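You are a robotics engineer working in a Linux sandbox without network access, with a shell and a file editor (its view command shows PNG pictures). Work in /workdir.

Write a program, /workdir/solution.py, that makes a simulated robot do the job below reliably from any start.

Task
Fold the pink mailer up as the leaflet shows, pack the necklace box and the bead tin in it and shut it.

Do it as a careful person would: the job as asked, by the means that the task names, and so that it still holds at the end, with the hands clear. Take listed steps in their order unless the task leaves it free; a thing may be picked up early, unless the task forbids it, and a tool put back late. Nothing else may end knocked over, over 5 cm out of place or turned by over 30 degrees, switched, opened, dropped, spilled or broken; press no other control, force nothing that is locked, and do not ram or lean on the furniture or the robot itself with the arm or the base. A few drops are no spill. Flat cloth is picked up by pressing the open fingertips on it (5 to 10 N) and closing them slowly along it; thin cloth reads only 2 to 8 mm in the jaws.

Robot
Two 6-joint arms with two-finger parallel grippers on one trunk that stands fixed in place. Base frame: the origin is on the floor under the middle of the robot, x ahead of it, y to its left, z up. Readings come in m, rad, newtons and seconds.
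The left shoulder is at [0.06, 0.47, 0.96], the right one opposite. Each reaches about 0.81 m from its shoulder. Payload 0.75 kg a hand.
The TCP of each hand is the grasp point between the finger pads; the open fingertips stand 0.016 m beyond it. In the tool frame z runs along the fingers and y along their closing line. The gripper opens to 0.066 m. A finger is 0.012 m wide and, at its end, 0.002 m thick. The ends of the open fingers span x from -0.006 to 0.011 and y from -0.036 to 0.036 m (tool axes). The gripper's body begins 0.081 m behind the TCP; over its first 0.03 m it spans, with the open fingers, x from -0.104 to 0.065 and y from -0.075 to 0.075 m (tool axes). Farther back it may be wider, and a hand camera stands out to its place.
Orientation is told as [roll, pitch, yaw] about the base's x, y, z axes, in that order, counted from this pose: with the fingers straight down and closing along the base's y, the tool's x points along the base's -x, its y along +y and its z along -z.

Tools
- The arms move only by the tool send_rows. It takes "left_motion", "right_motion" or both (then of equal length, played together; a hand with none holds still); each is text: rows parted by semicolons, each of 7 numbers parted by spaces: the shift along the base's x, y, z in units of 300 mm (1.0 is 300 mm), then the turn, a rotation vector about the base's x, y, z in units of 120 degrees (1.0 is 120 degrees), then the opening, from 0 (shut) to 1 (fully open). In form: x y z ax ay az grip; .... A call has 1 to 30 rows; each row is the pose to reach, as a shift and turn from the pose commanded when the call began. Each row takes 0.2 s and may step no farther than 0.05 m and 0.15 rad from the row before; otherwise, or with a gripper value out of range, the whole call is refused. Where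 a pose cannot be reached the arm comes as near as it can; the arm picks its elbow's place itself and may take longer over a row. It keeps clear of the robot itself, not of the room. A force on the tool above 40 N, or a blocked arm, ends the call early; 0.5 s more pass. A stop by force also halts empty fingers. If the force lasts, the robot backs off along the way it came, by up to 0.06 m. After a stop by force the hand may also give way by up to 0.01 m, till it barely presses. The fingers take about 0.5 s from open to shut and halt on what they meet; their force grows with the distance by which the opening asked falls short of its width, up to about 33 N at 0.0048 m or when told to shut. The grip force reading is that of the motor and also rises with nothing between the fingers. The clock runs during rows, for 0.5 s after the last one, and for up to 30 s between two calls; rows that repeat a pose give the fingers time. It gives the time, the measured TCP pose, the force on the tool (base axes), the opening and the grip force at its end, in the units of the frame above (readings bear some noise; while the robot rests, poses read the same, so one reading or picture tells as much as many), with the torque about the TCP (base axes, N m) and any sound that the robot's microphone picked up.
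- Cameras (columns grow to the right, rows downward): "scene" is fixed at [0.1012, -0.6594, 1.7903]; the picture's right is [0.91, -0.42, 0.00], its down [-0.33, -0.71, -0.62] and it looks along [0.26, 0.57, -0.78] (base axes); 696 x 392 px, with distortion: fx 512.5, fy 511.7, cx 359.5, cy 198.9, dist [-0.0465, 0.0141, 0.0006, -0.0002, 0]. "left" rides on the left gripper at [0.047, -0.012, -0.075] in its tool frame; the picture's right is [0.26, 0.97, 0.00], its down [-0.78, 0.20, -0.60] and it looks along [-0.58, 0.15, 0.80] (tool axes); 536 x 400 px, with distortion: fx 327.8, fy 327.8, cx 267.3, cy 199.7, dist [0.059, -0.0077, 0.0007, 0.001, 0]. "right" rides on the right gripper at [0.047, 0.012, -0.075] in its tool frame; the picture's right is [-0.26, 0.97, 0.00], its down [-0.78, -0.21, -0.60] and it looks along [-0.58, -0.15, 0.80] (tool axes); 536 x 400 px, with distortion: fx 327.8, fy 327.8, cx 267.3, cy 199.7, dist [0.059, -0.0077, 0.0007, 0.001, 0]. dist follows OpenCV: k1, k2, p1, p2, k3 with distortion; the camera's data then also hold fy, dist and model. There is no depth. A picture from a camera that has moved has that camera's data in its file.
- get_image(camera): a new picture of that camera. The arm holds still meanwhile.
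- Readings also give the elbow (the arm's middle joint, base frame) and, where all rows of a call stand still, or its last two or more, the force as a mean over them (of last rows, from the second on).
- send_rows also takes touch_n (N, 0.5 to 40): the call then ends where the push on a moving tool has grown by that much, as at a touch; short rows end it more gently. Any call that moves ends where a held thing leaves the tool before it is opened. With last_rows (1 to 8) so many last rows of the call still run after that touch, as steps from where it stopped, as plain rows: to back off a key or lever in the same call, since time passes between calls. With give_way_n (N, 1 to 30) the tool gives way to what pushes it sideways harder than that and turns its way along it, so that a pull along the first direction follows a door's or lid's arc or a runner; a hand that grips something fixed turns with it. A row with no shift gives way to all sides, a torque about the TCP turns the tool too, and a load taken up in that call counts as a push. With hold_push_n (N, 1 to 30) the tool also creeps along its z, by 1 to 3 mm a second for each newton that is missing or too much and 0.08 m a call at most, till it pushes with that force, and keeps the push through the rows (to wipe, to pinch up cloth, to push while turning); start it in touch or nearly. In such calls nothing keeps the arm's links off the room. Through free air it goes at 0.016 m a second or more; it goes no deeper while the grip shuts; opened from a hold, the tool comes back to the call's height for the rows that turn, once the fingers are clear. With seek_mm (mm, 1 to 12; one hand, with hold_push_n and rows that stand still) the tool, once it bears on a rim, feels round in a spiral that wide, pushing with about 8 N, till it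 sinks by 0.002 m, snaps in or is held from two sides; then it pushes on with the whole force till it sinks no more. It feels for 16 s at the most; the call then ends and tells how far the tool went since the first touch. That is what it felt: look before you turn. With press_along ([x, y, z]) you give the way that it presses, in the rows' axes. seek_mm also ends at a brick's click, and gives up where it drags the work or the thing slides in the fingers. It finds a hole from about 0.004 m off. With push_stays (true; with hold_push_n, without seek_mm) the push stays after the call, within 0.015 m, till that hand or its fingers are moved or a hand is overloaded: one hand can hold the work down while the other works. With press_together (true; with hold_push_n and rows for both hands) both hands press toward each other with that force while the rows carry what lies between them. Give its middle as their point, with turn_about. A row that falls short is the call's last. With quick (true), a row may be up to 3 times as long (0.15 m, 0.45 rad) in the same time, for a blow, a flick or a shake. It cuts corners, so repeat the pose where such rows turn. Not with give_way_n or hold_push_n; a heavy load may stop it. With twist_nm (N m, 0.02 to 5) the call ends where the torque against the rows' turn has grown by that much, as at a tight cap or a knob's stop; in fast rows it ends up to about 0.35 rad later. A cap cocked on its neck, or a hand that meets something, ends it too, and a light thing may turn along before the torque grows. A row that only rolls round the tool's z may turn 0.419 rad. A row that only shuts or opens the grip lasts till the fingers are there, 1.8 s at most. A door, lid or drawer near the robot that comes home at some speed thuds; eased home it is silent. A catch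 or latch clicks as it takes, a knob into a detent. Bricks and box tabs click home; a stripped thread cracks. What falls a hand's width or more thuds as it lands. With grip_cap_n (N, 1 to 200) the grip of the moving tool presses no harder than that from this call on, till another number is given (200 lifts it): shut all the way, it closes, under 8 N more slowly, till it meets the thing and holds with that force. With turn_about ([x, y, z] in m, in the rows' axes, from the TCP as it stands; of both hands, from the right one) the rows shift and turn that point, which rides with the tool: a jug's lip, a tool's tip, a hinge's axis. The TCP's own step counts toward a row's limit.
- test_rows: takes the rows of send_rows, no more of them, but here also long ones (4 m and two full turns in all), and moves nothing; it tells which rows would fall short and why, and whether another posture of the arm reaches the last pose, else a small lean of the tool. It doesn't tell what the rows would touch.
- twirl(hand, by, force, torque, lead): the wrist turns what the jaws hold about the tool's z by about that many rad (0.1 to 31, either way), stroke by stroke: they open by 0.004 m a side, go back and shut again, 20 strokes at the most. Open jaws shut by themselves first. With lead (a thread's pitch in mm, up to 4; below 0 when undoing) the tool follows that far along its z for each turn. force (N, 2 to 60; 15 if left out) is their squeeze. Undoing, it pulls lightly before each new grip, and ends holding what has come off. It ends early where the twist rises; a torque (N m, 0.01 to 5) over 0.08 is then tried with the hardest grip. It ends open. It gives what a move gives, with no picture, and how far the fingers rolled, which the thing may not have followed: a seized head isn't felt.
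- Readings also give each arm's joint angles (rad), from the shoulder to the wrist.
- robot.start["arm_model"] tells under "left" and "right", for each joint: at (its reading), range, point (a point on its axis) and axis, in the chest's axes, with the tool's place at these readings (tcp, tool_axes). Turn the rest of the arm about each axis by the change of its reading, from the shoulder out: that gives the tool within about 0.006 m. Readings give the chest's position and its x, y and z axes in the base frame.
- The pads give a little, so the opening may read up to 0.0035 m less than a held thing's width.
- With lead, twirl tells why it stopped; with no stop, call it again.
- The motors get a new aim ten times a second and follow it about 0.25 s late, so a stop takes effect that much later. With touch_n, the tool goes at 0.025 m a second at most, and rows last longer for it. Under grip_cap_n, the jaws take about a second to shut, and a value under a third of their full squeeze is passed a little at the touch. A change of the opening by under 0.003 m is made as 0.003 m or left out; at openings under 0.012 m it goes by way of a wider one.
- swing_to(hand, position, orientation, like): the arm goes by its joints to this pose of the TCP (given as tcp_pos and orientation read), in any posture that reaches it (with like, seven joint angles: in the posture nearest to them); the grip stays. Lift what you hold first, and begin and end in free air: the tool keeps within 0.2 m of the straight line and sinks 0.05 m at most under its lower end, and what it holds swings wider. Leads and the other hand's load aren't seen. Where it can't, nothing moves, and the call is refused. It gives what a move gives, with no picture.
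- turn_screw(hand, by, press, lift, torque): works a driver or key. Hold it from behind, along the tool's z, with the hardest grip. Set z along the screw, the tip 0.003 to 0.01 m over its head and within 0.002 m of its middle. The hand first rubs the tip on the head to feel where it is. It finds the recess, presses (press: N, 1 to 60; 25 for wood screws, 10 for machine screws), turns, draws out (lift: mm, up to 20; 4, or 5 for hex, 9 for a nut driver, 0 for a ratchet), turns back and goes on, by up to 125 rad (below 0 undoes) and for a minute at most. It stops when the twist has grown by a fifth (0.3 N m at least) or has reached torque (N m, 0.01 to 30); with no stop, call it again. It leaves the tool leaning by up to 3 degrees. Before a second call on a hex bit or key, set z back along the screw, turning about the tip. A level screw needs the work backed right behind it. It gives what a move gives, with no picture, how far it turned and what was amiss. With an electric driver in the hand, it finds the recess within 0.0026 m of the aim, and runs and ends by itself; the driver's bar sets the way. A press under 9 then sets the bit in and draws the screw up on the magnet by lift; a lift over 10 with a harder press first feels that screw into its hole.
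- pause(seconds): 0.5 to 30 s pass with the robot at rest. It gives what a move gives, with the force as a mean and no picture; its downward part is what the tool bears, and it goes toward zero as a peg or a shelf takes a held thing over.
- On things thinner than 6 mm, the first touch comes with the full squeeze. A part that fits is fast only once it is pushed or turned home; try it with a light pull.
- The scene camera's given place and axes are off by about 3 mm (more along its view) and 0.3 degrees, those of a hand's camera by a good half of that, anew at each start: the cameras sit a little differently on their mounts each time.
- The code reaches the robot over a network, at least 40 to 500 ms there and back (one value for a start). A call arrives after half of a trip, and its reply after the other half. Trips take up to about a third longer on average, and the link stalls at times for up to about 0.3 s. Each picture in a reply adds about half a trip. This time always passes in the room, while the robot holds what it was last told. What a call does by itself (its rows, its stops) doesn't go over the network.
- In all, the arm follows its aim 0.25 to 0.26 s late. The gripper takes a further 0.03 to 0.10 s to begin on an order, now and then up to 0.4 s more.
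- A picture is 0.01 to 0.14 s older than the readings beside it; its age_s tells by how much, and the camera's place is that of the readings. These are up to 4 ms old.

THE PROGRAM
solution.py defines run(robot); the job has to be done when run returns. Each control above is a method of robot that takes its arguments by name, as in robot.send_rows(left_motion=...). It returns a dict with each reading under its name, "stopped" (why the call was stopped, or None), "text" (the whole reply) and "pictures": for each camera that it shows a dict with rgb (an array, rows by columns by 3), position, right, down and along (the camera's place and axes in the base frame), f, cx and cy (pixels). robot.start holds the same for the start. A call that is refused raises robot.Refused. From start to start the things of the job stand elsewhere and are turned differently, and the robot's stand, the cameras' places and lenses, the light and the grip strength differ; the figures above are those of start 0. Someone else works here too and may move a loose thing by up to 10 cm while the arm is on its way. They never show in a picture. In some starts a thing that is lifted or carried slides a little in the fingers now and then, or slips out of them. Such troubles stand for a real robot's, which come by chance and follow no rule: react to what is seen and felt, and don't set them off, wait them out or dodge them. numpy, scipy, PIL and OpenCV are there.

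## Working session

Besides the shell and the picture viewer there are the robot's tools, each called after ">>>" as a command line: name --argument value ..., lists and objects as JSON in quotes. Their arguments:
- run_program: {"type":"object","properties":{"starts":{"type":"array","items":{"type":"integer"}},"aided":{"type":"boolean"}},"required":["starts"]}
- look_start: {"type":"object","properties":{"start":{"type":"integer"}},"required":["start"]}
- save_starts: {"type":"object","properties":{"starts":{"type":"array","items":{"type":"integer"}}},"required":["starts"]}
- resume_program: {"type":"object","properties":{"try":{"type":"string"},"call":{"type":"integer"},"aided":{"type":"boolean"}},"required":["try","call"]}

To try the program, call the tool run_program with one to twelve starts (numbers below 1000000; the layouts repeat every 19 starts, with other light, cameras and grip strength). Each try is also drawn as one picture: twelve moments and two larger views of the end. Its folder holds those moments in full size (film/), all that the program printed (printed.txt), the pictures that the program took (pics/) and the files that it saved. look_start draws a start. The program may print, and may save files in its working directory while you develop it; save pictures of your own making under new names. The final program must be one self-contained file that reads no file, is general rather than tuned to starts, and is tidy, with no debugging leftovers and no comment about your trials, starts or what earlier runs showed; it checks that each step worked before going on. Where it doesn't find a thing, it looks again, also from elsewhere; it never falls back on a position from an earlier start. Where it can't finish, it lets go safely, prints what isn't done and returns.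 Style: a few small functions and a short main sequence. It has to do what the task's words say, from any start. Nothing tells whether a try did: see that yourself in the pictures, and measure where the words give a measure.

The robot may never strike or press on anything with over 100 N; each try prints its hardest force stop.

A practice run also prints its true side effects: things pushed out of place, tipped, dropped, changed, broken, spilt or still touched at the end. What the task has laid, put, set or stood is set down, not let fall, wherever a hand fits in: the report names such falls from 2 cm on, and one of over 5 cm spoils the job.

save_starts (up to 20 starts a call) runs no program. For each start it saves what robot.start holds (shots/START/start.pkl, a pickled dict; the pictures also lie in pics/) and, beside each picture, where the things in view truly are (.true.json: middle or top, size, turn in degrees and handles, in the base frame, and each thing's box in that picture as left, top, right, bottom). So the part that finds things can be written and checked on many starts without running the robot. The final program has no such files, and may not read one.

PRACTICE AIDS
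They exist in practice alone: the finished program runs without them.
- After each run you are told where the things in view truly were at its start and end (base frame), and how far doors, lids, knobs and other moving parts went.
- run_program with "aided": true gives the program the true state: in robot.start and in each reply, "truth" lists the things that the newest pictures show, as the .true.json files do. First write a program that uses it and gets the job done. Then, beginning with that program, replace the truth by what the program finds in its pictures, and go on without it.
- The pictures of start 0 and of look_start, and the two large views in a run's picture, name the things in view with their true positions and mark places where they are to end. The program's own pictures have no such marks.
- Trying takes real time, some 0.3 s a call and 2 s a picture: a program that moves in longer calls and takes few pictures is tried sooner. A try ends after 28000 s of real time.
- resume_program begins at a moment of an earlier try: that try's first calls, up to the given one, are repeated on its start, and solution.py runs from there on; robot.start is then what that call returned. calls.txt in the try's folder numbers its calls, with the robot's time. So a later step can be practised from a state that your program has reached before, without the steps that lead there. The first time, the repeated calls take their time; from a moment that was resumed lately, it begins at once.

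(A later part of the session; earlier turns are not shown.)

```bash
cd /workdir && cat src/p3_sight.py
```

```text
# ------------------------------------------------------------------ seeing
# The mailer's state is one vector: x, y and yaw of its base, then the angle of each crease.

def camera_pose(pic):
    u, _, vt = np.linalg.svd(np.array([pic["right"], pic["down"], pic["along"]]).T)
    return frame(u @ vt, np.array(pic["position"]) * 1e3)


def project(lens, X):
    z = np.maximum(X[..., 2], 1.0)
    x, y = X[..., 0] / z, X[..., 1] / z
    k1, k2, p1, p2, k3 = lens["dist"]
    r2 = np.minimum(x * x + y * y, 2)
    d = 1 + r2 * (k1 + r2 * (k2 + r2 * k3))
    return np.stack([lens["f"] * (x * d + 2 * p1 * x * y + p2 * (r2 + 2 * x * x)) + lens["cx"],
                     lens["fy"] * (y * d + p1 * (r2 + 2 * y * y) + 2 * p2 * x * y) + lens["cy"]], -1)


def sample(image, pixels):
    """The image at these (fractional) pixels; zero beyond its border."""
    grid = pixels.reshape(len(pixels), -1, 2).astype(np.float32)
    return cv2.remap(image, grid, None, cv2.INTER_LINEAR).reshape(pixels.shape[:-1] + image.shape[2:])


def open_sight(arm, lens, camera, gap):
    """An image that is 1 where neither the arm's own fingers nor the other arm stand in the camera's way."""
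    sight = np.ones(lens["rgb"].shape[:2], np.float32)
    fingers = [apply(inv(arm.mount), finger_points(side, gap)) for side in (1, -1)]
    for X in fingers + [apply(inv(camera), P) for P in arm.other.parts()]:
        if (X[:, 2] > 8).any():
            hull = cv2.convexHull(project(lens, X[X[:, 2] > 8]).astype(np.int32))
            cv2.fillConvexPoly(sight, hull, 0)
    return cv2.erode(sight, np.ones((15, 15), np.uint8), borderValue=0)


def edge_model(step=6):
    """Points along the outlines: their panel, their place, the way into the card, and the crease they lie on, if any."""
    rows = []
    for name, outline, solid in [(name, PANELS[name][2], 1) for name in PANELS] + [("base", slot, -1) for slot in SLOTS]:
        P = np.array(outline, np.float32)
        sense = solid * np.sign(cv2.contourArea(P, True))
        for a, b in zip(P, np.roll(P, -1, 0)):
            n, d = int(np.linalg.norm(b - a) / step + 0.3), unit(b - a)
            on = [k for k, crease in enumerate(CREASES) for parent, out, line in [PANELS[crease]]
                  if name in (crease, parent) and np.abs((np.array([a, b]) - line[0]) @ out).max() < 0.5]
            rows += [(list(PANELS).index(name), *(a + (k + 0.5) / n * (b - a)), 0, -sense * d[1], sense * d[0], 0, (on + [-1])[0])
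                     for k in range(n)]
    rows = np.array(rows)
    return rows[:, 0].astype(int), rows[:, 1:4], rows[:, 4:7], rows[:, 7].astype(int)


def panel_map():
    """The flat blank as an image of panel numbers."""
    image = np.full((600, 700), 255, np.uint8)
    for k, (_, _, outline) in enumerate(PANELS.values()):
        cv2.fillPoly(image, [np.rint(np.array(outline) + 300).astype(np.int32)], k)
    return image


EDGE_PANEL, EDGE_AT, EDGE_INWARD, EDGE_CREASE = edge_model()
PANEL_MAP = panel_map()


def panel_poses(state):
    return on_table(*state[:3]) @ np.array(list(panel_frames(dict(zip(CREASES, state[3:]))).values()))


def carried(T, panel, P):
    """Each point moved by the pose of its panel."""
    T = np.take(T, panel, -3)
    return (T[..., :3, :3] * P[:, None]).sum(-1) + T[..., :3, 3]


def edges_in_sight(T, state, lens, sight, grazing=0.1):
    """For panel poses in the camera's frame: panel, place, pixel and outward normal of the edge points that show."""
    eyes = inv(T)[:, :3, 3]
    P = EDGE_AT + np.outer(eyes[EDGE_PANEL, 2] > CARD / 2, CARD * UP)
    ray = eyes[EDGE_PANEL] - P
    ok = (np.abs(ray[:, 2]) > grazing * np.linalg.norm(ray, axis=1)) & ((EDGE_CREASE < 0) | (np.abs(state[3:][EDGE_CREASE]) > 25))
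    X = carried(T, EDGE_PANEL, P)
    pixel = project(lens, X)
    ok &= (X[:, 2] > 30) & (sample(sight, pixel) > 0.99)
    panel, P, inward, pixel = EDGE_PANEL[ok], P[ok], EDGE_INWARD[ok], pixel[ok]
    inside = carried(T, panel, P + 2.5 * inward)
    rays = apply(inv(T), inside) - eyes[:, None]
    share = (CARD / 2 - eyes[:, 2:]) / (rays[..., 2] + 1e-9)
    u, v = np.moveaxis(np.clip(eyes[:, None, :2] + share[..., None] * rays[..., :2] + 300.5, 0, (699, 599)).astype(int), -1, 0)
    ok = ~((share > 0) & (share < 0.997) & (PANEL_MAP[v, u] == np.arange(len(T))[:, None])).any(0)
    normal = (project(lens, carried(T, panel, P + np.cross(inward, UP))) - pixel) @ [[0, 1], [-1, 0]]
    normal *= np.sign(((pixel - project(lens, inside)) * normal).sum(1))[:, None] / (np.linalg.norm(normal, axis=1)[:, None] + 1e-9)
    return panel[ok], P[ok], pixel[ok], normal[ok]


def slopes(nudged, edges, lens):
    """How far each edge point moves along its normal in each of a stack of slightly changed panel poses."""
    panel, P, pixel, normal = edges
    return ((project(lens, carried(nudged, panel, P)) - pixel) * normal).sum(-1).T


class View:
    """A picture from a hand camera, with what is needed to lay models over it."""

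    def __init__(self, arm):
        self.arm, self.lens = arm, arm.robot.get_image(camera=arm.name)["pictures"][arm.name]
        self.q = joints_for(arm.side, camera_pose(self.lens) @ inv(arm.mount))
        self.camera = forward(arm.side, self.q + arm.offset) @ arm.mount
        self.sight = open_sight(arm, self.lens, self.camera, arm.gap)
        self.prepare()

    def prepare(self):
        rgb = cv2.GaussianBlur(self.lens["rgb"].astype(np.float32), (0, 0), 0.7)
        self.logs = np.log(rgb + 14)
        r, g, b = np.moveaxis(self.logs, -1, 0)
        glare = np.clip((262 - rgb[..., 1]) / 90, 0.15, 1)
        blown, lit = np.clip((rgb.min(-1) - 228) / 20, 0, 0.8), np.clip((rgb[..., 0] - 45) / 30, 0, 1)
        self.pink = np.clip(np.minimum(r + b - 2 * g, 2.5 * (r - g)) / glare / 0.3, blown, lit).astype(np.float32)
        self.tones = np.dstack([(r + b - 2 * g) / glare, (r + g + b) / 3]).astype(np.float32)
        self.odds = cv2.resize((2 * self.pink - 1) * self.sight, None, fx=0.25, fy=0.25, interpolation=cv2.INTER_AREA)

    def eye(self, trim, wobble):
        """From the base frame into the camera's, given the arm's trim and this one picture's own error."""
        return inv(forward(self.arm.side, self.q + trim[:6]) @ self.arm.mount @ frame(rot(wobble[3:]), trim[6:] + wobble[:3]))

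    def cover(self, corners):
        """For each set of panel corners in the camera's frame: how much more pink than other they would cover."""
        scores, mask = [], np.zeros(self.odds.shape, np.uint8)
        for pixels in np.rint(project(self.lens, corners) * 4 - 6).astype(np.int32):
            mask[:] = 0
            for a, b in zip(CORNER_SPLIT, CORNER_SPLIT[1:]):
                cv2.fillConvexPoly(mask, pixels[a:b], 1, shift=4)
            scores.append(float((self.odds * mask).sum()))
        return np.array(scores)

    def contrast(self, pixel, normal, along):
        """How much it looks like the card's edge at these distances along the normals."""
        at = pixel[:, None] + normal[:, None] * along[:, None]
        step = normal[:, None] * 1.2
        d = sample(self.tones, at - step) - sample(self.tones, at + step)
        strength = np.hypot(np.maximum(d[..., 0], 0), d[..., 1])
        return strength * sample(self.pink, at - 2.5 * step) * (sample(self.sight, at) > 0.99)

    def edge_offsets(self, edges, span):
        """How far along its normal each edge point finds an edge in the picture, and how clearly."""
        along = np.arange(-span - 1, span + 1.1, 0.5)
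        strength = self.contrast(*edges[2:], along)
        a, b, c = strength[:, :-2], strength[:, 1:-1], strength[:, 2:]
        merit = np.tanh(b / 0.2) * ((b >= a) & (b > c)) * (1 - 0.5 * (along[1:-1] / span) ** 2)
        i, k = np.arange(len(b)), merit.argmax(1)
        a, b, c = a[i, k], b[i, k], c[i, k]
        return along[k + 1] + 0.25 * np.clip((c - a) / (2 * b - a - c + 1e-6), -1, 1), np.clip(merit[i, k], 0, 1) ** 2


CORNERS = [np.insert(cv2.convexHull(np.array(outline, np.float32))[:, 0], 2, CARD / 2, 1) for _, _, outline in PANELS.values()]
CORNER_SPLIT = np.cumsum([0] + [len(c) for c in CORNERS])
CORNER_PANEL, CORNERS = np.repeat(np.arange(len(CORNERS)), np.diff(CORNER_SPLIT)), np.vstack(CORNERS)
STATE = 3 + len(CREASES)
TRIM_SPREAD = np.array([0.02, 0.012, 0.02, 0.05, 0.05, 0.05, 1.5, 1.5, 2.0])  # joint offsets, camera on its mount
WOBBLE_SPREAD = np.array([0.8, 0.8, 0.8, 0.004, 0.004, 0.004])


class Fit:
    """The unknowns of some views: the mailer's state, the trim of both arms, and each picture's wobble."""

    def __init__(self, views, state, spread, trim, trim_cov):
        self.views, self.prior = views, np.r_[state, trim, np.zeros(6 * len(views))]
        self.x = self.prior.copy()
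        self.known = np.diag(np.r_[spread, TRIM_SPREAD, TRIM_SPREAD, np.tile(WOBBLE_SPREAD, len(views))] ** -2.0)
        self.known[STATE:STATE + 18, STATE:STATE + 18] = inv(trim_cov)
        self.cov = inv(self.known)

    def own(self, k):
        """Which unknowns place the camera of view k."""
        return np.r_[STATE + 9 * (self.views[k].arm.side < 0) + np.arange(9), STATE + 18 + 6 * k + np.arange(6)]

    def eye(self, k, x):
        return self.views[k].eye(*np.split(x[self.own(k)], [9]))

    def cover(self, places, which):
        corners = carried(panel_poses(np.r_[0, 0, 0, self.x[3:STATE]]), CORNER_PANEL, CORNERS) - TABLE * UP
        P = apply(np.array([on_table(*place) for place in places]), corners)
        return sum(self.views[k].cover(apply(self.eye(k, self.x), P)) for k in which)

    def best_place(self, which, step, wide=1):
        """Where the mailer best covers the pink of these views, by ever finer search."""
        place = self.x[:3]
        while step > 1.5:
            places = place + lattice([-wide] * 3, [wide] * 3, 2 * wide + 1) * (step, step, step / 3)
            place, step, wide = places[self.cover(places, which).argmax()], step * 0.7, 1
        return place

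    def align_views(self):
        """Puts each camera's yet unknown error into its wobble, so that all views agree on the mailer's place."""
        self.x[:3] = self.best_place(range(len(self.views)), 25, 5)
        for k in range(len(self.views)):
            eye = self.eye(k, self.x)
            D = eye @ on_table(*self.x[:3]) @ inv(on_table(*self.best_place([k], 25, 2))) @ inv(eye)
            self.x[self.own(k)[9:]] = np.r_[D[:3, 3], turn_between(np.eye(4), D)]

    def evidence(self, x, play):
        """How well the pictures bear out each edge point in sight, and how much pink the model covers."""
        poses, found, covered = panel_poses(x), [[]], 0
        for k, view in enumerate(self.views):
            T = self.eye(k, x) @ poses
            _, _, pixel, normal = edges_in_sight(T, x[:STATE], view.lens, view.sight)
            covered += view.cover(carried(T, CORNER_PANEL, CORNERS)[None])[0]
            if len(pixel):
                apart = np.unique((pixel // 7) @ (1, 100), return_index=True)[1]
                found.append(np.tanh(view.contrast(pixel[apart], normal[apart], np.arange(-play, play + 1.0)).max(1) / 0.2))
        return np.concatenate(found), covered

    def merit(self, x):
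        found, covered = self.evidence(x, 3)
        return (found - 0.45).sum() + 0.08 * covered

    def scan(self, which, values):
        """Tries these values for some of the unknowns, and takes one that fits clearly better."""
        options = np.tile(self.x, (len(values) + 1, 1))
        options[1:, which] = values
        far = np.abs(options - self.x).max(1)
        self.x = options[np.argmax([self.merit(x) for x in options] - 3 * np.tanh(far / 15))]

    def settle(self, names):
        """Fits the place, and swings the named creases through their range."""
        self.refine((12, 7, 4))
        for axis in turn(UP, self.x[2])[:2, :2].T:
            self.scan([0, 1], self.x[:2] + np.outer(range(-24, 25, 3), axis))
        for k, name in enumerate(CREASES, 3):
            if name in names:
                self.scan(k, range(-44 if name.endswith(("ear", "wing")) else 0, 113, 4))
        self.refine((7, 5, 4, 3, 3))

    def search(self, names):
        """Tells whether it finds a good fit, however far the mailer and the named creases are from where they should be."""
        for far in (False, True):
            self.x = self.prior.copy()
            if far:
                self.x[:3] = self.best_place(range(len(self.views)), 25, 5)
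            for _ in range(3):
                before = self.x
                self.settle(names)
                if np.abs(self.x - before).max() < 8:
                    break
            if self.trusted():
                return True
        return False

    def trusted(self):
        found, covered = self.evidence(self.x, 1)
        return len(found) > 70 and found.mean() > 0.6 and covered > 0.85 * sum(view.odds.clip(0).sum() for view in self.views)

    def refine(self, spans):
        """Draws the model's edges onto those of the pictures."""
        steps = np.sqrt(1 / np.diag(self.known)).clip(0, 1) * 0.05
        for span in spans:
            nudged = self.x + np.diag(steps)
            poses, moved = panel_poses(self.x), np.array([panel_poses(x) for x in nudged[:STATE]])
            rows = []
            for k, view in enumerate(self.views):
                eye, own = self.eye(k, self.x), self.own(k)
                edges = edges_in_sight(eye @ poses, self.x[:STATE], view.lens, view.sight)
                if len(edges[0]):
                    J = np.zeros((len(edges[0]), len(self.x)))
                    J[:, :STATE] = slopes(eye @ moved, edges, view.lens)
                    J[:, own] = slopes(np.array([self.eye(k, nudged[i]) @ poses for i in own]), edges, view.lens)
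                    rows.append((J / steps, *view.edge_offsets(edges, span)))
            if not rows:
                return
            J, miss, clear = map(np.concatenate, zip(*rows))
            change = np.zeros(len(self.x))
            for scale in span * np.array([0.8, 0.5, 0.4, 0.4]):
                agree = clear / (1 + ((miss - J @ change) / scale) ** 2) ** 2
                weighted = J.T * agree / (1.5 * scale) ** 2
                self.cov = inv(weighted @ J + self.known)
                change = self.cov @ (weighted @ miss + self.known @ (self.prior - self.x))
            self.x = self.x + change


def rectangle_marks(*sizes):
    """For each side of these rectangles: points on it, each with the direction of its normal."""
    along = np.linspace(-0.42, 0.42, 7)
    return ([[(t * a, s * b / 2, 90) for a, b in sizes for t in along] for s in (1, -1)]
            + [[(s * a / 2, t * b, 0) for a, b in sizes for t in along[::2]] for s in (1, -1)])


def circle_marks(*radii):
    return [[(*turn(UP, a)[:2, 0] * r, a) for r in radii for a in range(start, start + 90, 15)] for start in range(0, 360, 90)]


# How the top of each thing looks: edges, coloured points, the weights of log r, g and b in that colour, plain points
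LOOKS = {
    BOX: (rectangle_marks((95, 50), (87, 42)), lattice((-38, -15), (38, 15), 4), (-6, 0, 6),
          [(x, y) for x in range(-36, 37, 9) for y in (-14, 14)]),
    TIN: (circle_marks(25.5, 20.5), lattice((-12, -12), (12, 12), 4), (-5, 5, 0), []),
    BOARD: (rectangle_marks((188, 128)), lattice((-80, -52), (80, 52), 5), (-4, 0, 4), []),
}


def plan_maps(view, eye, centre, height, half, scale, tint):
    """The picture as from straight above: its edges across each of twelve directions, a colour, and where it is plain."""
    x, y = np.meshgrid(*[np.arange(-half, half + 1) * scale] * 2)
    pixels = project(view.lens, apply(eye, np.dstack([x + centre[0], y + centre[1], 0 * x + TABLE + height])))
    logs = cv2.GaussianBlur(sample(view.logs, pixels), (0, 0), 0.8)
    dy, dx = np.gradient(logs, axis=(0, 1))
    across = np.array([np.linalg.norm(dx * np.cos(a) + dy * np.sin(a), axis=2) for a in np.radians(range(0, 180, 15))])
    edges = np.tanh(np.maximum(across - 2 * np.roll(across, 6, 0), 0) / 0.1)
    maps = np.r_[edges, [np.clip(logs @ tint, -1, 1), 1 - np.tanh(across.max(0) / 0.15)]]
    return maps.astype(np.float32) * (sample(view.sight, pixels) > 0.99)


def match_thing(view, eye, name, centre, foot, radius):
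    """The pose near the centre in which the thing best matches the picture, and how well, from 0 to 1."""
    def mean(points, layers, yaw):
        corners = np.rint(np.array(points)[:, :2] @ turn(UP, yaw)[:2, :2].T / scale).astype(int) + half - n
        return sum(maps[k, y:y + 2 * n + 1, x:x + 2 * n + 1] for (x, y), k in zip(corners, layers)) / len(points)

    def score(yaw):
        edges = np.prod([0.03 + mean(side, [round((a + yaw) / 15) % 12 for _, _, a in side], yaw) for side in sides], 0) ** 0.25
        return edges * (0.3 + 0.7 * mean(coloured, repeated(12), yaw)) * (mean(plain, repeated(13), yaw) if plain else 1)

    sides, coloured, tint, plain = LOOKS[name]
    scale, turns = 3 if name == BOARD else 1, [0] if name == TIN else range(0, 180, 3)
    n, half = int(radius / scale), int((radius + np.hypot(*SIZE[name][:2]) / 2) / scale) + 2
    maps = plan_maps(view, eye, centre, foot + SIZE[name][2], half, scale, tint)
    scores = np.array([score(yaw) for yaw in turns])
    k, y, x = np.unravel_index(scores.argmax(), scores.shape)
    return on_table(centre[0] + (x - n) * scale, centre[1] + (y - n) * scale, turns[k], foot), scores.max()
```

```bash
cd /workdir && cat src/p4_bench.py src/p6_main.py
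```

```text
# ------------------------------------------------------------------ what the robot knows

class Bench:
    """The two arms, and what is known of the mailer and the things on the table."""

    def __init__(self, robot):
        self.robot, self.random = robot, np.random.default_rng(0)
        self.left, self.right = Arm(robot, "left"), Arm(robot, "right")
        self.left.other, self.right.other = self.right, self.left
        self.arm = {LEFT: self.left, RIGHT: self.right}
        self.lens = robot.start["pictures"]
        self.place, self.fold = np.array([380.0, 200.0, 0.0]), dict.fromkeys(CREASES, 0.0)
        self.things, self.table_span = {}, None
        self.trim, self.trim_cov = np.zeros(18), np.diag(np.tile(TRIM_SPREAD, 2) ** 2)

    @property
    def M(self):
        return on_table(*self.place)

    @property
    def state(self):
        return np.r_[self.place, list(self.fold.values())]

    def panel(self, name, fold=()):
        """The pose of a panel, if these creases had these angles."""
        return self.M @ panel_frames({**self.fold, **dict(fold)})[name]

    def obstacles(self, arm, skip=(), fold=(), above=-1):
        P = np.vstack([apply(self.M, mailer_points({**self.fold, **dict(fold)}, skip)), *arm.other.parts(),
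                       *[thing_points(name, T) for name, T in self.things.items() if name not in skip]])
        return P[P[:, 2] > TABLE + above]

    def travel(self, arm, T, grip=None):
        """Takes a hand through free air to a pose."""
        for _ in range(2):
            way = arm.route(T, self.obstacles(arm))
            if arm.reach((way[0], grip, (0, 0, 0)), *way[1:], step=36, swing=7):
                return
        raise Unfinished(f"the {arm.name} hand cannot get to its work")

    def approach(self, arm, T, grip, back=45):
        self.travel(arm, backed(T, back), grip)
        arm.reach(T)

    def viewpoints(self, arm, target, distance, count=70):
        T = placed(LEANS, target, (5, -0.17 * distance, distance)) @ inv(arm.mount)
        T = T[slack(joints_for(arm.side, T)) > 0.3]
        T = T[clearance(T, self.obstacles(arm)[::2], JAWS) > 40]
        effort = np.linalg.norm(joints_for(arm.side, T) - arm.q_aim, axis=1)
        some = np.argsort(effort + 3 * self.random.random(len(T)))[:count]
        return T[some], effort[some]

    def best_view(self, arm, names, seen):
        """The pose from which the camera tells most about the mailer's place and these creases, beyond what was seen."""
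        def tells(camera):
            edges = edges_in_sight(inv(camera) @ poses, state, lens, open_sight(arm, lens, camera, JAWS), 0.3)
            J = slopes(inv(camera) @ nudged, edges, lens)
            return J.T @ J * 100

        state, lens, poses = self.state, self.lens[arm.name], panel_poses(self.state)
        wanted = [0, 1, 2] + [3 + CREASES.index(name) for name in names]
        nudged = np.array([panel_poses(state + 0.1 * np.eye(len(state))[k]) for k in wanted])
        middles = [apply(self.panel(name), PANEL_POINTS[name].mean(0)) for name in ["base", *names]]
        known, options = sum((tells(view.camera) for view in seen), np.eye(len(wanted))), []
        for distance in (260, 340) if len(seen) < 2 else (320, 400):
            for T, effort in zip(*self.viewpoints(arm, np.mean(middles, 0), distance)):
                camera = T @ arm.mount
                alike = sum(short(np.linalg.norm(camera[:3, 3] - view.camera[:3, 3]), 130) for view in seen)
                options.append((np.log(np.diag(inv(known + tells(camera)))).mean() + 0.12 * effort + alike / 100, T))
        if not options:
            raise Unfinished(f"the {arm.name} hand cannot get a view of the mailer")
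        return min(options, key=lambda option: option[0])[1]

    def look(self, arm, *names, views=2):
        """Measures the mailer's place and creases, above all the named ones, from as many sides as it takes."""
        seen = []
        for count in range(1, 7):
            self.travel(arm, self.best_view(arm, names, seen), 1)
            seen.append(View(arm))
            if count >= views and self.measure(seen[-3:], names if count < 4 else CREASES):
                return
        raise Unfinished("the mailer is not seen clearly")

    def fit(self, views, names=()):
        spread = np.r_[60, 60, 20, [20 if name in names else 3 if any(self.fold.values()) else 0.1 for name in CREASES]]
        return Fit(views, self.state, spread, self.trim, self.trim_cov)

    def measure(self, views, names):
        """Tells whether the views make the mailer's state sure. A surprise has to be borne out by one more."""
        fit, before = self.fit(views, names), self.state
        if not fit.search(names):
            return False
        self.adopt(fit)
        return (np.abs(self.state - before) < np.r_[30, 30, 10, [18] * len(CREASES)]).all()

    def calibrate(self, views):
        """Fits the flat blank while the arms' trims are still unknown, and tells whether that worked."""
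        fit = self.fit(views)
        fit.align_views()
        fit.refine((20, 14, 10, 7, 5, 4, 3, 3))
        if fit.trusted():
            self.adopt(fit)
        return fit.trusted()

    def adopt(self, fit):
        self.place, self.fold = fit.x[:3], dict(zip(CREASES, fit.x[3:]))
        self.set_trim(fit.x[STATE:STATE + 18], fit.cov[STATE:STATE + 18, STATE:STATE + 18])

    def set_trim(self, trim, cov):
        self.trim, self.trim_cov = trim, cov + np.diag(np.tile(TRIM_SPREAD, 2) / 60) ** 2
        self.left.set_offset(trim[:6])
        self.right.set_offset(trim[9:15])

    def touched(self, arm, height):
        """Corrects the arm's trim by a touch, at which its contact point is known to be this high."""
        h, miss = np.zeros(18), TABLE + height - arm.tip()[2]
        h[9 * (arm.side < 0):][:6] = arm.jacobian(arm.q + arm.offset)[:, 2]
        if abs(miss) < 5:
            gain = self.trim_cov @ h / (h @ self.trim_cov @ h + 0.7 ** 2)
            self.set_trim(self.trim + gain * miss, self.trim_cov - np.outer(gain, h @ self.trim_cov))

    def ground(self, xy):
        """The height of what lies on the table at this place."""
        for T, size in [(self.M, (123, 190, CARD)), *[(self.things[k], SIZE[k]) for k in self.things if k == BOARD]]:
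            if (np.abs(apply(inv(T), (*xy, TABLE))[:2]) < np.array(size[:2]) / 2).all():
                return size[2]
        return 0

    def notice(self, view, name, centre, radius):
        """Tells whether the view shows the thing near that centre, and notes its pose."""
        eye, T = view.eye(self.trim[9:], np.zeros(6)), frame(p=(*centre, 0))
        for radius in (radius, 12):
            T, score = match_thing(view, eye, name, T[:2, 3], 0 if name == BOARD else self.ground(T[:2, 3]), radius)
        if score > 0.38:
            self.things[name] = T
        return score > 0.38

    def find(self, name, *centres):
        """Looks for a thing round these places with the right hand's camera, from ever other sides."""
        arm = self.right
        for attempt, centre in product(range(4), centres):
            T, effort = self.viewpoints(arm, (*centre, TABLE + 25), 330 if name == BOARD or attempt % 2 else 260, 300)
            if len(T):
                steep = (T @ arm.mount)[:, 2, 2]
                self.travel(arm, T[(effort + 12 * steep + 2 * attempt * self.random.random(len(T))).argmin()], 1)
                if self.notice(View(arm), name, centre, 200 if name == BOARD else 150):
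                    return
        raise Unfinished(f"the {name} is not to be seen")

    def where(self, name):
        return self.things[name][:2, 3]


def step_aside(w, arm):
    arm.contact = TIP
    w.travel(arm, frame(lean(-50 * arm.side, 15), (300, 100 + 330 * arm.side, 960)), 1)


def views_all_round(w):
    """Pictures of the blank from both hands, in postures that differ widely."""
    views = []
    for arm in (w.left, w.right):
        if views:
            step_aside(w, arm.other)
        for azimuth, tilt, roll in ((0, 5, 0), (-90, 30, 90), (-90, 30, -90), (-90, 35, 0), (-30, 25, 180)):
            T = w.viewpoints(arm, apply(w.M, (30, 60 * arm.side, 0)), 290, None)[0]
            wish = lean(azimuth * arm.side, tilt, roll)
            w.travel(arm, T[np.einsum("nij,ij->n", T[:, :3, :3], wish).argmax()], 1)
            views.append(View(arm))
    return views


def survey(w):
    """Finds the blank, learns from it where the hands truly are, and finds the board with the things to pack."""
    for x, y in ((330, 220), (360, 150), (360, 300), (400, 220)):
        w.right.swing_to(frame(lean(40, 10), (310, -200, 1030)))
        w.left.swing_to(frame(lean(0, -15), (x, y, 1030)))
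        if w.calibrate([View(w.left)]) and w.calibrate(views_all_round(w)):
            break
    else:
        raise Unfinished("the blank is not to be seen")
    reach = apply(w.M, mailer_points(w.fold))[:, 0]
    w.table_span = reach.min() + 15, reach.max() + 10
    w.find(BOARD, (380, -200), (450, -50), (350, -350))
    w.find(BOARD, w.where(BOARD))


# ------------------------------------------------------------------ the job

def fold_end_wall(w, end):
    drag(w, {BACK: (320, 130, 0), FRONT: (410, 130, -3)}[end])
    hold_flat(w, 25 * end)
    w.look(w.left, views=1)
    raise_end_wall(w, end)
    if end == BACK:
        w.right.let_go()


def fold_left_side(w):
    for end in (FRONT, BACK):
        fold_ear(w, end, LEFT)
    for end in (BACK, FRONT):
        square_wall(w, end)
    fold_side_wall(w, LEFT)
    pinch_wall(w, LEFT, 18, places=[(305, 110, 18)])
    w.right.let_go()


def fold_right_side(w):
    def come_closer():
        if w.place[1] > 150:
            carry(w, free_place(w, (302, 110, 17)))
            w.look(w.right)

    carry(w, free_place(w, (300, 130, 12), 15))
    w.look(w.right)
    for end in (FRONT, BACK):
        fold_ear(w, end, RIGHT)
    fold_side_wall(w, RIGHT, come_closer)


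def pack_things(w):
    carry(w, free_place(w, (320, 85, 22)))
    w.left.let_go(0.45, 110)
    step_aside(w, w.left)
    w.look(w.right)
    for name in (BOX, TIN):
        pack(w, name)


def fold_lid_parts(w):
    pinch_wall(w, RIGHT, 42, [{"flap": angle} for angle in (0, 40, 80, 120)])
    w.look(w.left, "flap", "lid", "left_wing")
    fold_flap(w)
    fold_wing(w, LEFT)
    w.right.let_go(0.45)
    step_aside(w, w.right)
    pinch_wall(w, LEFT, 42)
    w.look(w.right, "right_wing", "lid")
    fold_wing(w, RIGHT)
    step_aside(w, w.right)
    w.left.let_go(0.45)


def close_up(w):
    w.look(w.left, "lid", "flap")
    shut_lid(w)


STEPS = [("finding the things", survey),
         ("the back wall", lambda w: fold_end_wall(w, BACK)),
         ("the front wall", lambda w: fold_end_wall(w, FRONT)),
         ("the left side", fold_left_side),
         ("the right side", fold_right_side),
         ("packing", pack_things),
         ("the flap and the wings", fold_lid_parts),
         ("shutting the lid", close_up)]


def clear_hands(w):
    for arm in (w.right, w.left):
        if arm.grip < 0.3 or arm.push.any():
            arm.let_go(0.45)
        step_aside(w, arm)


def run(robot):
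    w = Bench(robot)
    for k, (_, step) in enumerate(STEPS):
        try:
            step(w)
        except (Unfinished, robot.Refused) as trouble:
            print(f"Stopped: {trouble}. Not done: {', '.join(name for name, _ in STEPS[k:])}.")
            break
    else:
        print("The mailer is folded, packed and shut.")
    try:
        clear_hands(w)
    except (Unfinished, robot.Refused) as trouble:
        print(f"The hands are not clear: {trouble}.")
```

```bash
cd /workdir && sed -n 1,330p src/p5_work.py
```

```text
# ------------------------------------------------------------------ choosing how to move

def poses_of(way):
    return np.array([point[0] if isinstance(point, tuple) else point for point in way])


def way_cost(arm, way, points, gap=0):
    T = poses_of(way)
    return strain(arm.side, T, points, gap).max() + 10 * (np.diff(joints_for(arm.side, T), axis=0) ** 2).sum()


def easiest(arm, make_way, options, points, gap=0, dislike=lambda *option: 0):
    """The option whose way suits the arm best and keeps clear of the points."""
    return min(options, key=lambda option: way_cost(arm, make_way(*option), points, gap) + dislike(*option))


def cheapest_chain(side, options, costs):
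    """One pose out of each set, such that their costs and the joints' travel add up to least."""
    keep = [np.argsort(c)[:250] for c in costs]
    Q = [joints_for(side, T[k]) for T, k in zip(options, keep)]
    total, before = costs[0][keep[0]], []
    for a, b, c, k in zip(Q, Q[1:], costs[1:], keep[1:]):
        D = total[:, None] + 10 * ((a[:, None] - b) ** 2).sum(-1)
        before.append(D.argmin(0))
        total = D.min(0) + c[k]
    pick = [total.argmin()]
    for b in before[::-1]:
        pick.insert(0, b[pick[0]])
    return [T[k[i]] for T, k, i in zip(options, keep, pick)]


def astride(side, tilt, forwards, flip):
    """Fingers that close across a side wall, pointing inwards by tilt and towards the lid by forwards."""
    return turn(ACROSS, -forwards) @ lean(-90 * side, tilt, 90 * flip)


def on_card(panel, at, towards, flip):
    """The tool pose that has a panel between the fingertips, which lie at `at` and point along `towards` on the blank."""
    z, y = unit([*towards, 0]), -flip * UP
    return panel @ placed(np.array([np.cross(y, z), y, z]).T, (*at, CARD / 2), TIP)


def slant(degrees, end, side):
    """The direction on the blank in from one side, slanting in from one end."""
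    return -np.array([end * np.sin(np.radians(degrees)), side * np.cos(np.radians(degrees))])


def repeat(what, done, act, tries=4):
    """Acts until it is seen to be done."""
    for attempt in range(tries):
        if done():
            return
        act(attempt)
    if not done():
        raise Unfinished(what)


# ------------------------------------------------------------------ holding and moving the mailer

def has_room(w, place, outline, margin=15):
    """Whether the mailer would lie on the table there, well clear of the board."""
    P, (near, far) = apply(on_table(*place), outline), w.table_span
    to_board = (np.abs(apply(inv(w.things[BOARD]), P)) - np.array(SIZE[BOARD]) / 2)[:, :2].max(1).min()
    return to_board > margin and place[0] > near and P[:, 0].max() < far + 15 - margin


def footprint(w, reach_out=0):
    P = mailer_points(w.fold)
    P = P[P[:, 2] < 45][::2]
    return np.vstack([P, P[P[:, 1] < P[:, 1].min() + 5] - reach_out * ACROSS])


def free_place(w, wish, reach_out=0):
    """The place nearest the wish where the mailer has room, and as much more as a finger needs on its right."""
    outline = footprint(w, reach_out)
    for offset in sorted(product(range(-30, 61, 10), range(0, 240, 10), range(-12, 13, 4)),
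                         key=lambda d: np.abs(d) @ (1, 1, 5) + 2 * short(d[0], 0)):
        if has_room(w, np.add(wish, offset), outline):
            return np.add(wish, offset).astype(float)
    raise Unfinished("there is no room for the mailer")


def lies_at(w, place):
    return (np.abs(w.place - place) < (13, 30, 4)).all() and has_room(w, w.place, footprint(w), 4)


def press_on(w, arm, T, grip, force):
    """Sets the fingertips on the flat card and presses it to the table."""
    arm.contact = TIP
    w.travel(arm, shifted(T, 35 * UP), grip)
    arm.reach(shifted(T, 10 * UP), within=2)
    arm.go(shifted(T, -1 * UP), step=3)
    arm.bear(force)
    w.touched(arm, CARD + 5 * abs(T[2, 0]))


def hold_flat(w, u):
    def way(azimuth, tilt):
        return [w.M @ placed(lean(azimuth, tilt), (u, -200, z), TIP) for z in (0, 35)]

    option = easiest(w.right, way, product((75, 90, 105), (30, 36)), w.obstacles(w.right, above=15), JAWS)
    press_on(w, w.right, way(*option)[0], 0.9, 18)


def strokes(w, at, pulls):
    """Drawn along by one point, the mailer swings in behind it like a trailer. Gives where each straight pull leaves it."""
    P = mailer_points(w.fold)
    centre = P.mean(0) * (1, 1, 0)
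    spread = np.linalg.norm(P[P[:, 2] < 10] - centre, axis=1).mean()
    (cx, cy, _), (x, y, _) = apply(w.M, [centre, (*at, 0)])
    drawbar, pulls = complex(x - cx, y - cy), pulls @ (1, 1j)
    before = np.angle(drawbar * pulls.conj())
    after = 2 * np.arctan(np.tan(before / 2) * np.exp(-np.abs(pulls * drawbar) / (spread ** 2 + abs(drawbar) ** 2)))
    yaw = w.place[2] + np.degrees(after - before)
    origin = complex(x, y) + pulls - complex(*at) * np.exp(1j * np.radians(yaw))
    return np.c_[origin.real, origin.imag, yaw], np.abs(np.sin(after) / (np.sin(before) + 1e-9))


def best_stroke(w, place):
    """Where to set the left fingertips, and where to draw them, to bring the mailer nearest a place."""
    arm, outline, points, options = w.left, footprint(w), w.obstacles(w.left, above=15), []
    spots = list(product((-40, -15, 10, 35), (-70, -35, 0, 35, 70, 130, 205)))
    if w.fold["back"] < 10:
        spots += product((60, 85, 150, 200), (-60, 0, 60))
    pulls = lattice((-240, -240), (240, 240), 60)
    for at in spots:
        ends, unsteady = strokes(w, at, pulls)
        cost = np.abs(ends - place) @ (1, 0.5, 8) + 8 * unsteady
        for k in [k for k in np.argsort(cost)[:40] if has_room(w, ends[k], outline)][:1]:
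            for azimuth, tilt in ((-90, 20), (-60, 20), (-75, 32)):
                A = w.M @ placed(lean(azimuth, tilt), (*at, 0), TIP)
                B = on_table(*ends[k]) @ inv(w.M) @ A
                options.append((cost[k] + strain(LEFT, A, points) + strain(LEFT, B, STAND_EDGE), A, B, ends[k]))
    if not options:
        raise Unfinished("there is no room to move the mailer")
    return min(options, key=lambda option: option[0])[1:]


def drag(w, wish):
    """Slides the blank to a place with the left hand's fingertips."""
    def slide(_):
        start, end, result = best_stroke(w, place)
        press_on(w, arm, start, 0, 11)
        arm.go((arm.aim, None, 4 * unit(end[:3, 3] - start[:3, 3]) - 11 * UP), end @ inv(start) @ arm.aim, step=8)
        arm.go((shifted(arm.aim, 8 * UP), None, (0, 0, 0)), shifted(arm.aim, 50 * UP))
        w.place = result
        w.look(arm, views=1)

    arm, place = w.left, free_place(w, wish)
    repeat("the blank is not moved to its work place", lambda: lies_at(w, place), slide, 6)


def pinch_wall(w, side, height, folds=({},), places=()):
    """Holds the mailer by a finished side wall, with room for the folds and places that are to come."""
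    def way(u, forwards, flip):
        T = w.M @ placed(astride(side, 0, forwards, flip), (u, 95 * side, height), TIP)
        return [shifted(T, (85 - height) * UP), T]

    def dislike(u, forwards, flip):
        held = inv(w.M) @ way(u, forwards, flip)[1]
        return forwards / 30 + sum(strain(side, on_table(*place) @ held, STAND_EDGE) for place in places)

    def pinch(attempt):
        if attempt:
            arm.let_go(0.45)
            w.look(arm)
        own = [part(kind, side) for kind in ("outer", "top", "inner", "front_ear", "back_ear")]
        points = np.vstack([w.obstacles(arm, own, fold, 25) for fold in folds])
        options = product((5, -5, -15, -25), (16, 20, 24, 32, 40, 50, 58), (1, -1))
        above, low = way(*easiest(arm, way, options, points, 30, dislike))
        w.travel(arm, above, 0.45)
        arm.reach(low, step=12)
        arm.set_grip(0)
        arm.bear(8)

    arm = w.arm[side]
    arm.contact = TIP
    repeat("the side wall is not gripped", lambda: arm.push.any() and 6 < arm.gap < 12, pinch)


def carry(w, place):
    """Slides the mailer to a place with the left hand, which holds it by its wall."""
    step_aside(w, w.right)
    arm, start = w.left, w.place
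    held = inv(w.M) @ arm.aim
    arm.go((arm.aim, None, (0, 0, 0)))
    arm.reach(*[on_table(*p) @ held for p in np.linspace(start, place, 9)[1:]], step=12, swing=3)
    arm.bear(6)
    w.place = place.astype(float)


# ------------------------------------------------------------------ front and back walls

def edge_height(w, name, edge):
    return apply(panel_frames(w.fold)[name], (*edge, 0))[2]


def pry(w, arm, name, edge, lifted):
    """Slides a fingertip along the table against a flat panel's edge and takes it up by friction."""
    def tip_at(p, flip):
        return w.M @ placed(astride(side, 15, 0, flip), p, fingertip(flip))

    def move(outside, height, step):
        arm.go(tip_at(edge + outside * out + height * UP, flip), step=step)

    out, edge = np.array([*PANELS[name][1], 0]), np.array([*edge, 0])
    side = out[1]
    flip, = easiest(arm, lambda flip: [tip_at(edge, flip)], [(1,), (-1,)], w.obstacles(arm, above=5), JAWS)
    arm.contact = fingertip(flip)
    w.travel(arm, tip_at(edge + 8 * out + 35 * UP, flip), 1)
    arm.reach(tip_at(edge + 6 * out + 8 * UP, flip), within=1.5)
    move(6, -3, 3)
    floor = arm.tip()[2] - TABLE
    for outside, height, step in ((-7, -1.5, 3), (-7, 2.3, 0.5), (-10, -2, 3), (-10, 4, 0.4), (-10, 8, 1)):
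        move(outside, floor + height, step)
    arc = [panel_frames({k: t * angle for k, angle in lifted.items()})[name] for t in np.linspace(0.25, 1, 7)]
    arm.go(*[tip_at(apply(F, edge - 9 * out + 0.5 * UP) + floor * UP, flip) for F in arc], step=3)
    arm.wait(3)
    arm.go(shifted(arm.aim, 35 * w.M[:3, :3] @ out), step=8)
    w.fold.update({k: angle / 2 for k, angle in lifted.items()})
    w.look(arm, *lifted, views=1)


def grip_from_under(w, arm, name, edge, handle, flip):
    """Slides the lower fingertip under a lifted edge and closes the jaws at the handle pose."""
    def way(swivel):
        R = turn(UP, swivel) @ (inv(w.M) @ handle())[:3, :3]
        return [w.M @ placed(R, (edge[0], edge[1] + side * v, z), fingertip(flip)) for v, z in ((14, 30), (10, 4), (-14, 4))]

    side = np.sign(edge[1])
    outside, near, under = way(*easiest(arm, way, product((0, -9, 9, -18, 18)), w.obstacles(arm, [name], above=5), JAWS,
                                        lambda swivel: abs(swivel) / 6))
    arm.contact = fingertip(flip)
    w.travel(arm, outside, 1)
    arm.reach(near)
    arm.go(under, step=5)
    arm.contact = TIP
    arm.go((handle(), 0.15), step=4)


def raise_end_wall(w, end):
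    """Folds the front or back wall far over by its left ear, so that it springs back to upright."""
    def handle(wall_angle=0, ear_angle=45):
        return on_card(w.panel(ear, {wall: wall_angle, ear: ear_angle}), (102 * end, 126), slant(35, end, LEFT), -end)

    def fold_over(attempt):
        if w.fold[wall] < 15:
            repeat(f"the {wall} wall's ear is not lifted", lambda: w.fold[ear] > 9,
                   lambda _: pry(w, arm, ear, (80 * end, 152), {ear: 40}), 5)
            grip_from_under(w, arm, ear, (98 * end, 152), handle, -end)
        else:
            w.approach(arm, handle(w.fold[wall], w.fold[ear]), 0.6)
        arm.set_grip(0)
        if arm.gap > 1:
            swing = [(25, 30), (50, 17), (75, 3), (100, -8), (120, -15), (138, -30)]
            for angles in [a for a in swing if a[0] > w.fold[wall]]:
                arm.go(handle(*angles), step=10)
                arm.learn_lag()
            arm.go((handle(146, -42), None, -6 * UP), (handle(152, -52), None, -10 * UP), (handle(156, -56), None, -14 * UP), step=2)
            arm.wait(14)
            arm.go((handle(138, -30), None, (0, 0, 0)), handle(115, -10), handle(96, 0), handle(94, 30), step=10)
            w.fold.update({wall: 88, ear: 0, ear_of(end, RIGHT): -12})
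        arm.let_go(0.7, 60)
        w.look(arm, wall, ear, ear_of(end, RIGHT))

    arm, wall, ear = w.left, WALL[end], ear_of(end, LEFT)
    repeat(f"the {wall} wall is not raised", lambda: w.fold[wall] > 72, fold_over, 3)


def sweep_ear(w, end, side):
    """Draws an ear that has sprung outwards over the flat side wall: one finger holds that down, the other closes."""
    arm, ear = w.arm[side], ear_of(end, side)
    R = max((lean(-90 * side, 40, roll) for roll in (6, -6)), key=lambda R: R[0, 1] * R[2, 1] * end)
    anchor = -np.sign(R[0, 1]) * end
    u = max(15, end * apply(panel_frames(w.fold)[ear], (106 * end, 152 * side, 0))[0] - 56) * end
    arm.contact = fingertip(anchor)
    way = [w.M @ placed(R, (u, v * side, z), arm.contact) for v, z in ((180, 35), (165, 20), (132, 12), (132, 1))]
    w.travel(arm, way[0], 1)
    arm.reach(way[1])
    arm.go(way[2], step=10)
    arm.go(way[3], step=3)
    arm.bear(5)
    arm.go(*[(arm.aim @ frame(p=anchor * JAWS / 2 * (1 - grip) * ACROSS), grip) for grip in np.linspace(0.91, 0.27, 8)])
    arm.go((shifted(arm.aim, 8 * UP), 0.5, (0, 0, 0)), shifted(arm.aim, 40 * side * w.M[:3, 1] + 60 * UP))
    w.fold[ear] = 10.0
    w.look(arm, ear, WALL[end], views=1)


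def ear_way(w, arm, end, side, angles):
    """Poses in which the shut fingertips push on the ear's outer face at each of these angles."""
    ear, options, costs = ear_of(end, side), [], []
    face = panel_points(ear, 5, 0)
    face = face[face[:, 0] * end > 92]
    for angle in angles:
        E, R = w.panel(ear, {ear: angle}), w.M[:3, :3] @ LEANS
        normal = E[:3, 2]
        T = placed(R[R[:, :, 2] @ normal > -0.1], apply(E, (101 * end, 136 * side, 0)), TIP)
        T = T[np.argsort(-slack(joints_for(arm.side, T)))[:700]]
        for _ in range(6):
            T[:, :3, 3] -= np.outer(short(finger_room(T, apply(E, face)), 1), normal)
        options.append(T)
        costs.append(strain(arm.side, T, w.obstacles(arm, [ear], above=20)) + 2 * (1 - T[:, :3, 2] @ normal))
    return cheapest_chain(arm.side, options, costs)


def fold_ear(w, end, side):
    """Pushes an ear far in, so that it springs back to stand along the side."""
    def push(attempt):
        repeat(f"the {ear} is not drawn in", lambda: w.fold[ear] > 0, lambda _: sweep_ear(w, end, side))
        arm.contact = TIP
        way = ear_way(w, arm, end, side, np.linspace(w.fold[ear] - 16, 157 + 4 * attempt, 9))
        w.approach(arm, way[0], 0)
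        arm.go(*way[1:5], step=8)
        arm.learn_lag()
        arm.go(*way[5:], step=8)
        arm.wait(12)
        arm.go(*way[-2:2:-1], backed(way[3], 50), step=10)
        w.fold[ear] = 86.0
        w.look(arm, ear, WALL[end])

    arm, ear = w.arm[side], ear_of(end, side)
    repeat(f"the {ear} is not folded in", lambda: w.fold[ear] > 82, push)


def square_wall(w, end):
    """Pulls the front or back wall upright by its folded left ear."""
    def on_ear(angle):
        forwards = 27 + end * np.interp(angle, (w.fold[wall], 96), (-6, 6))
```

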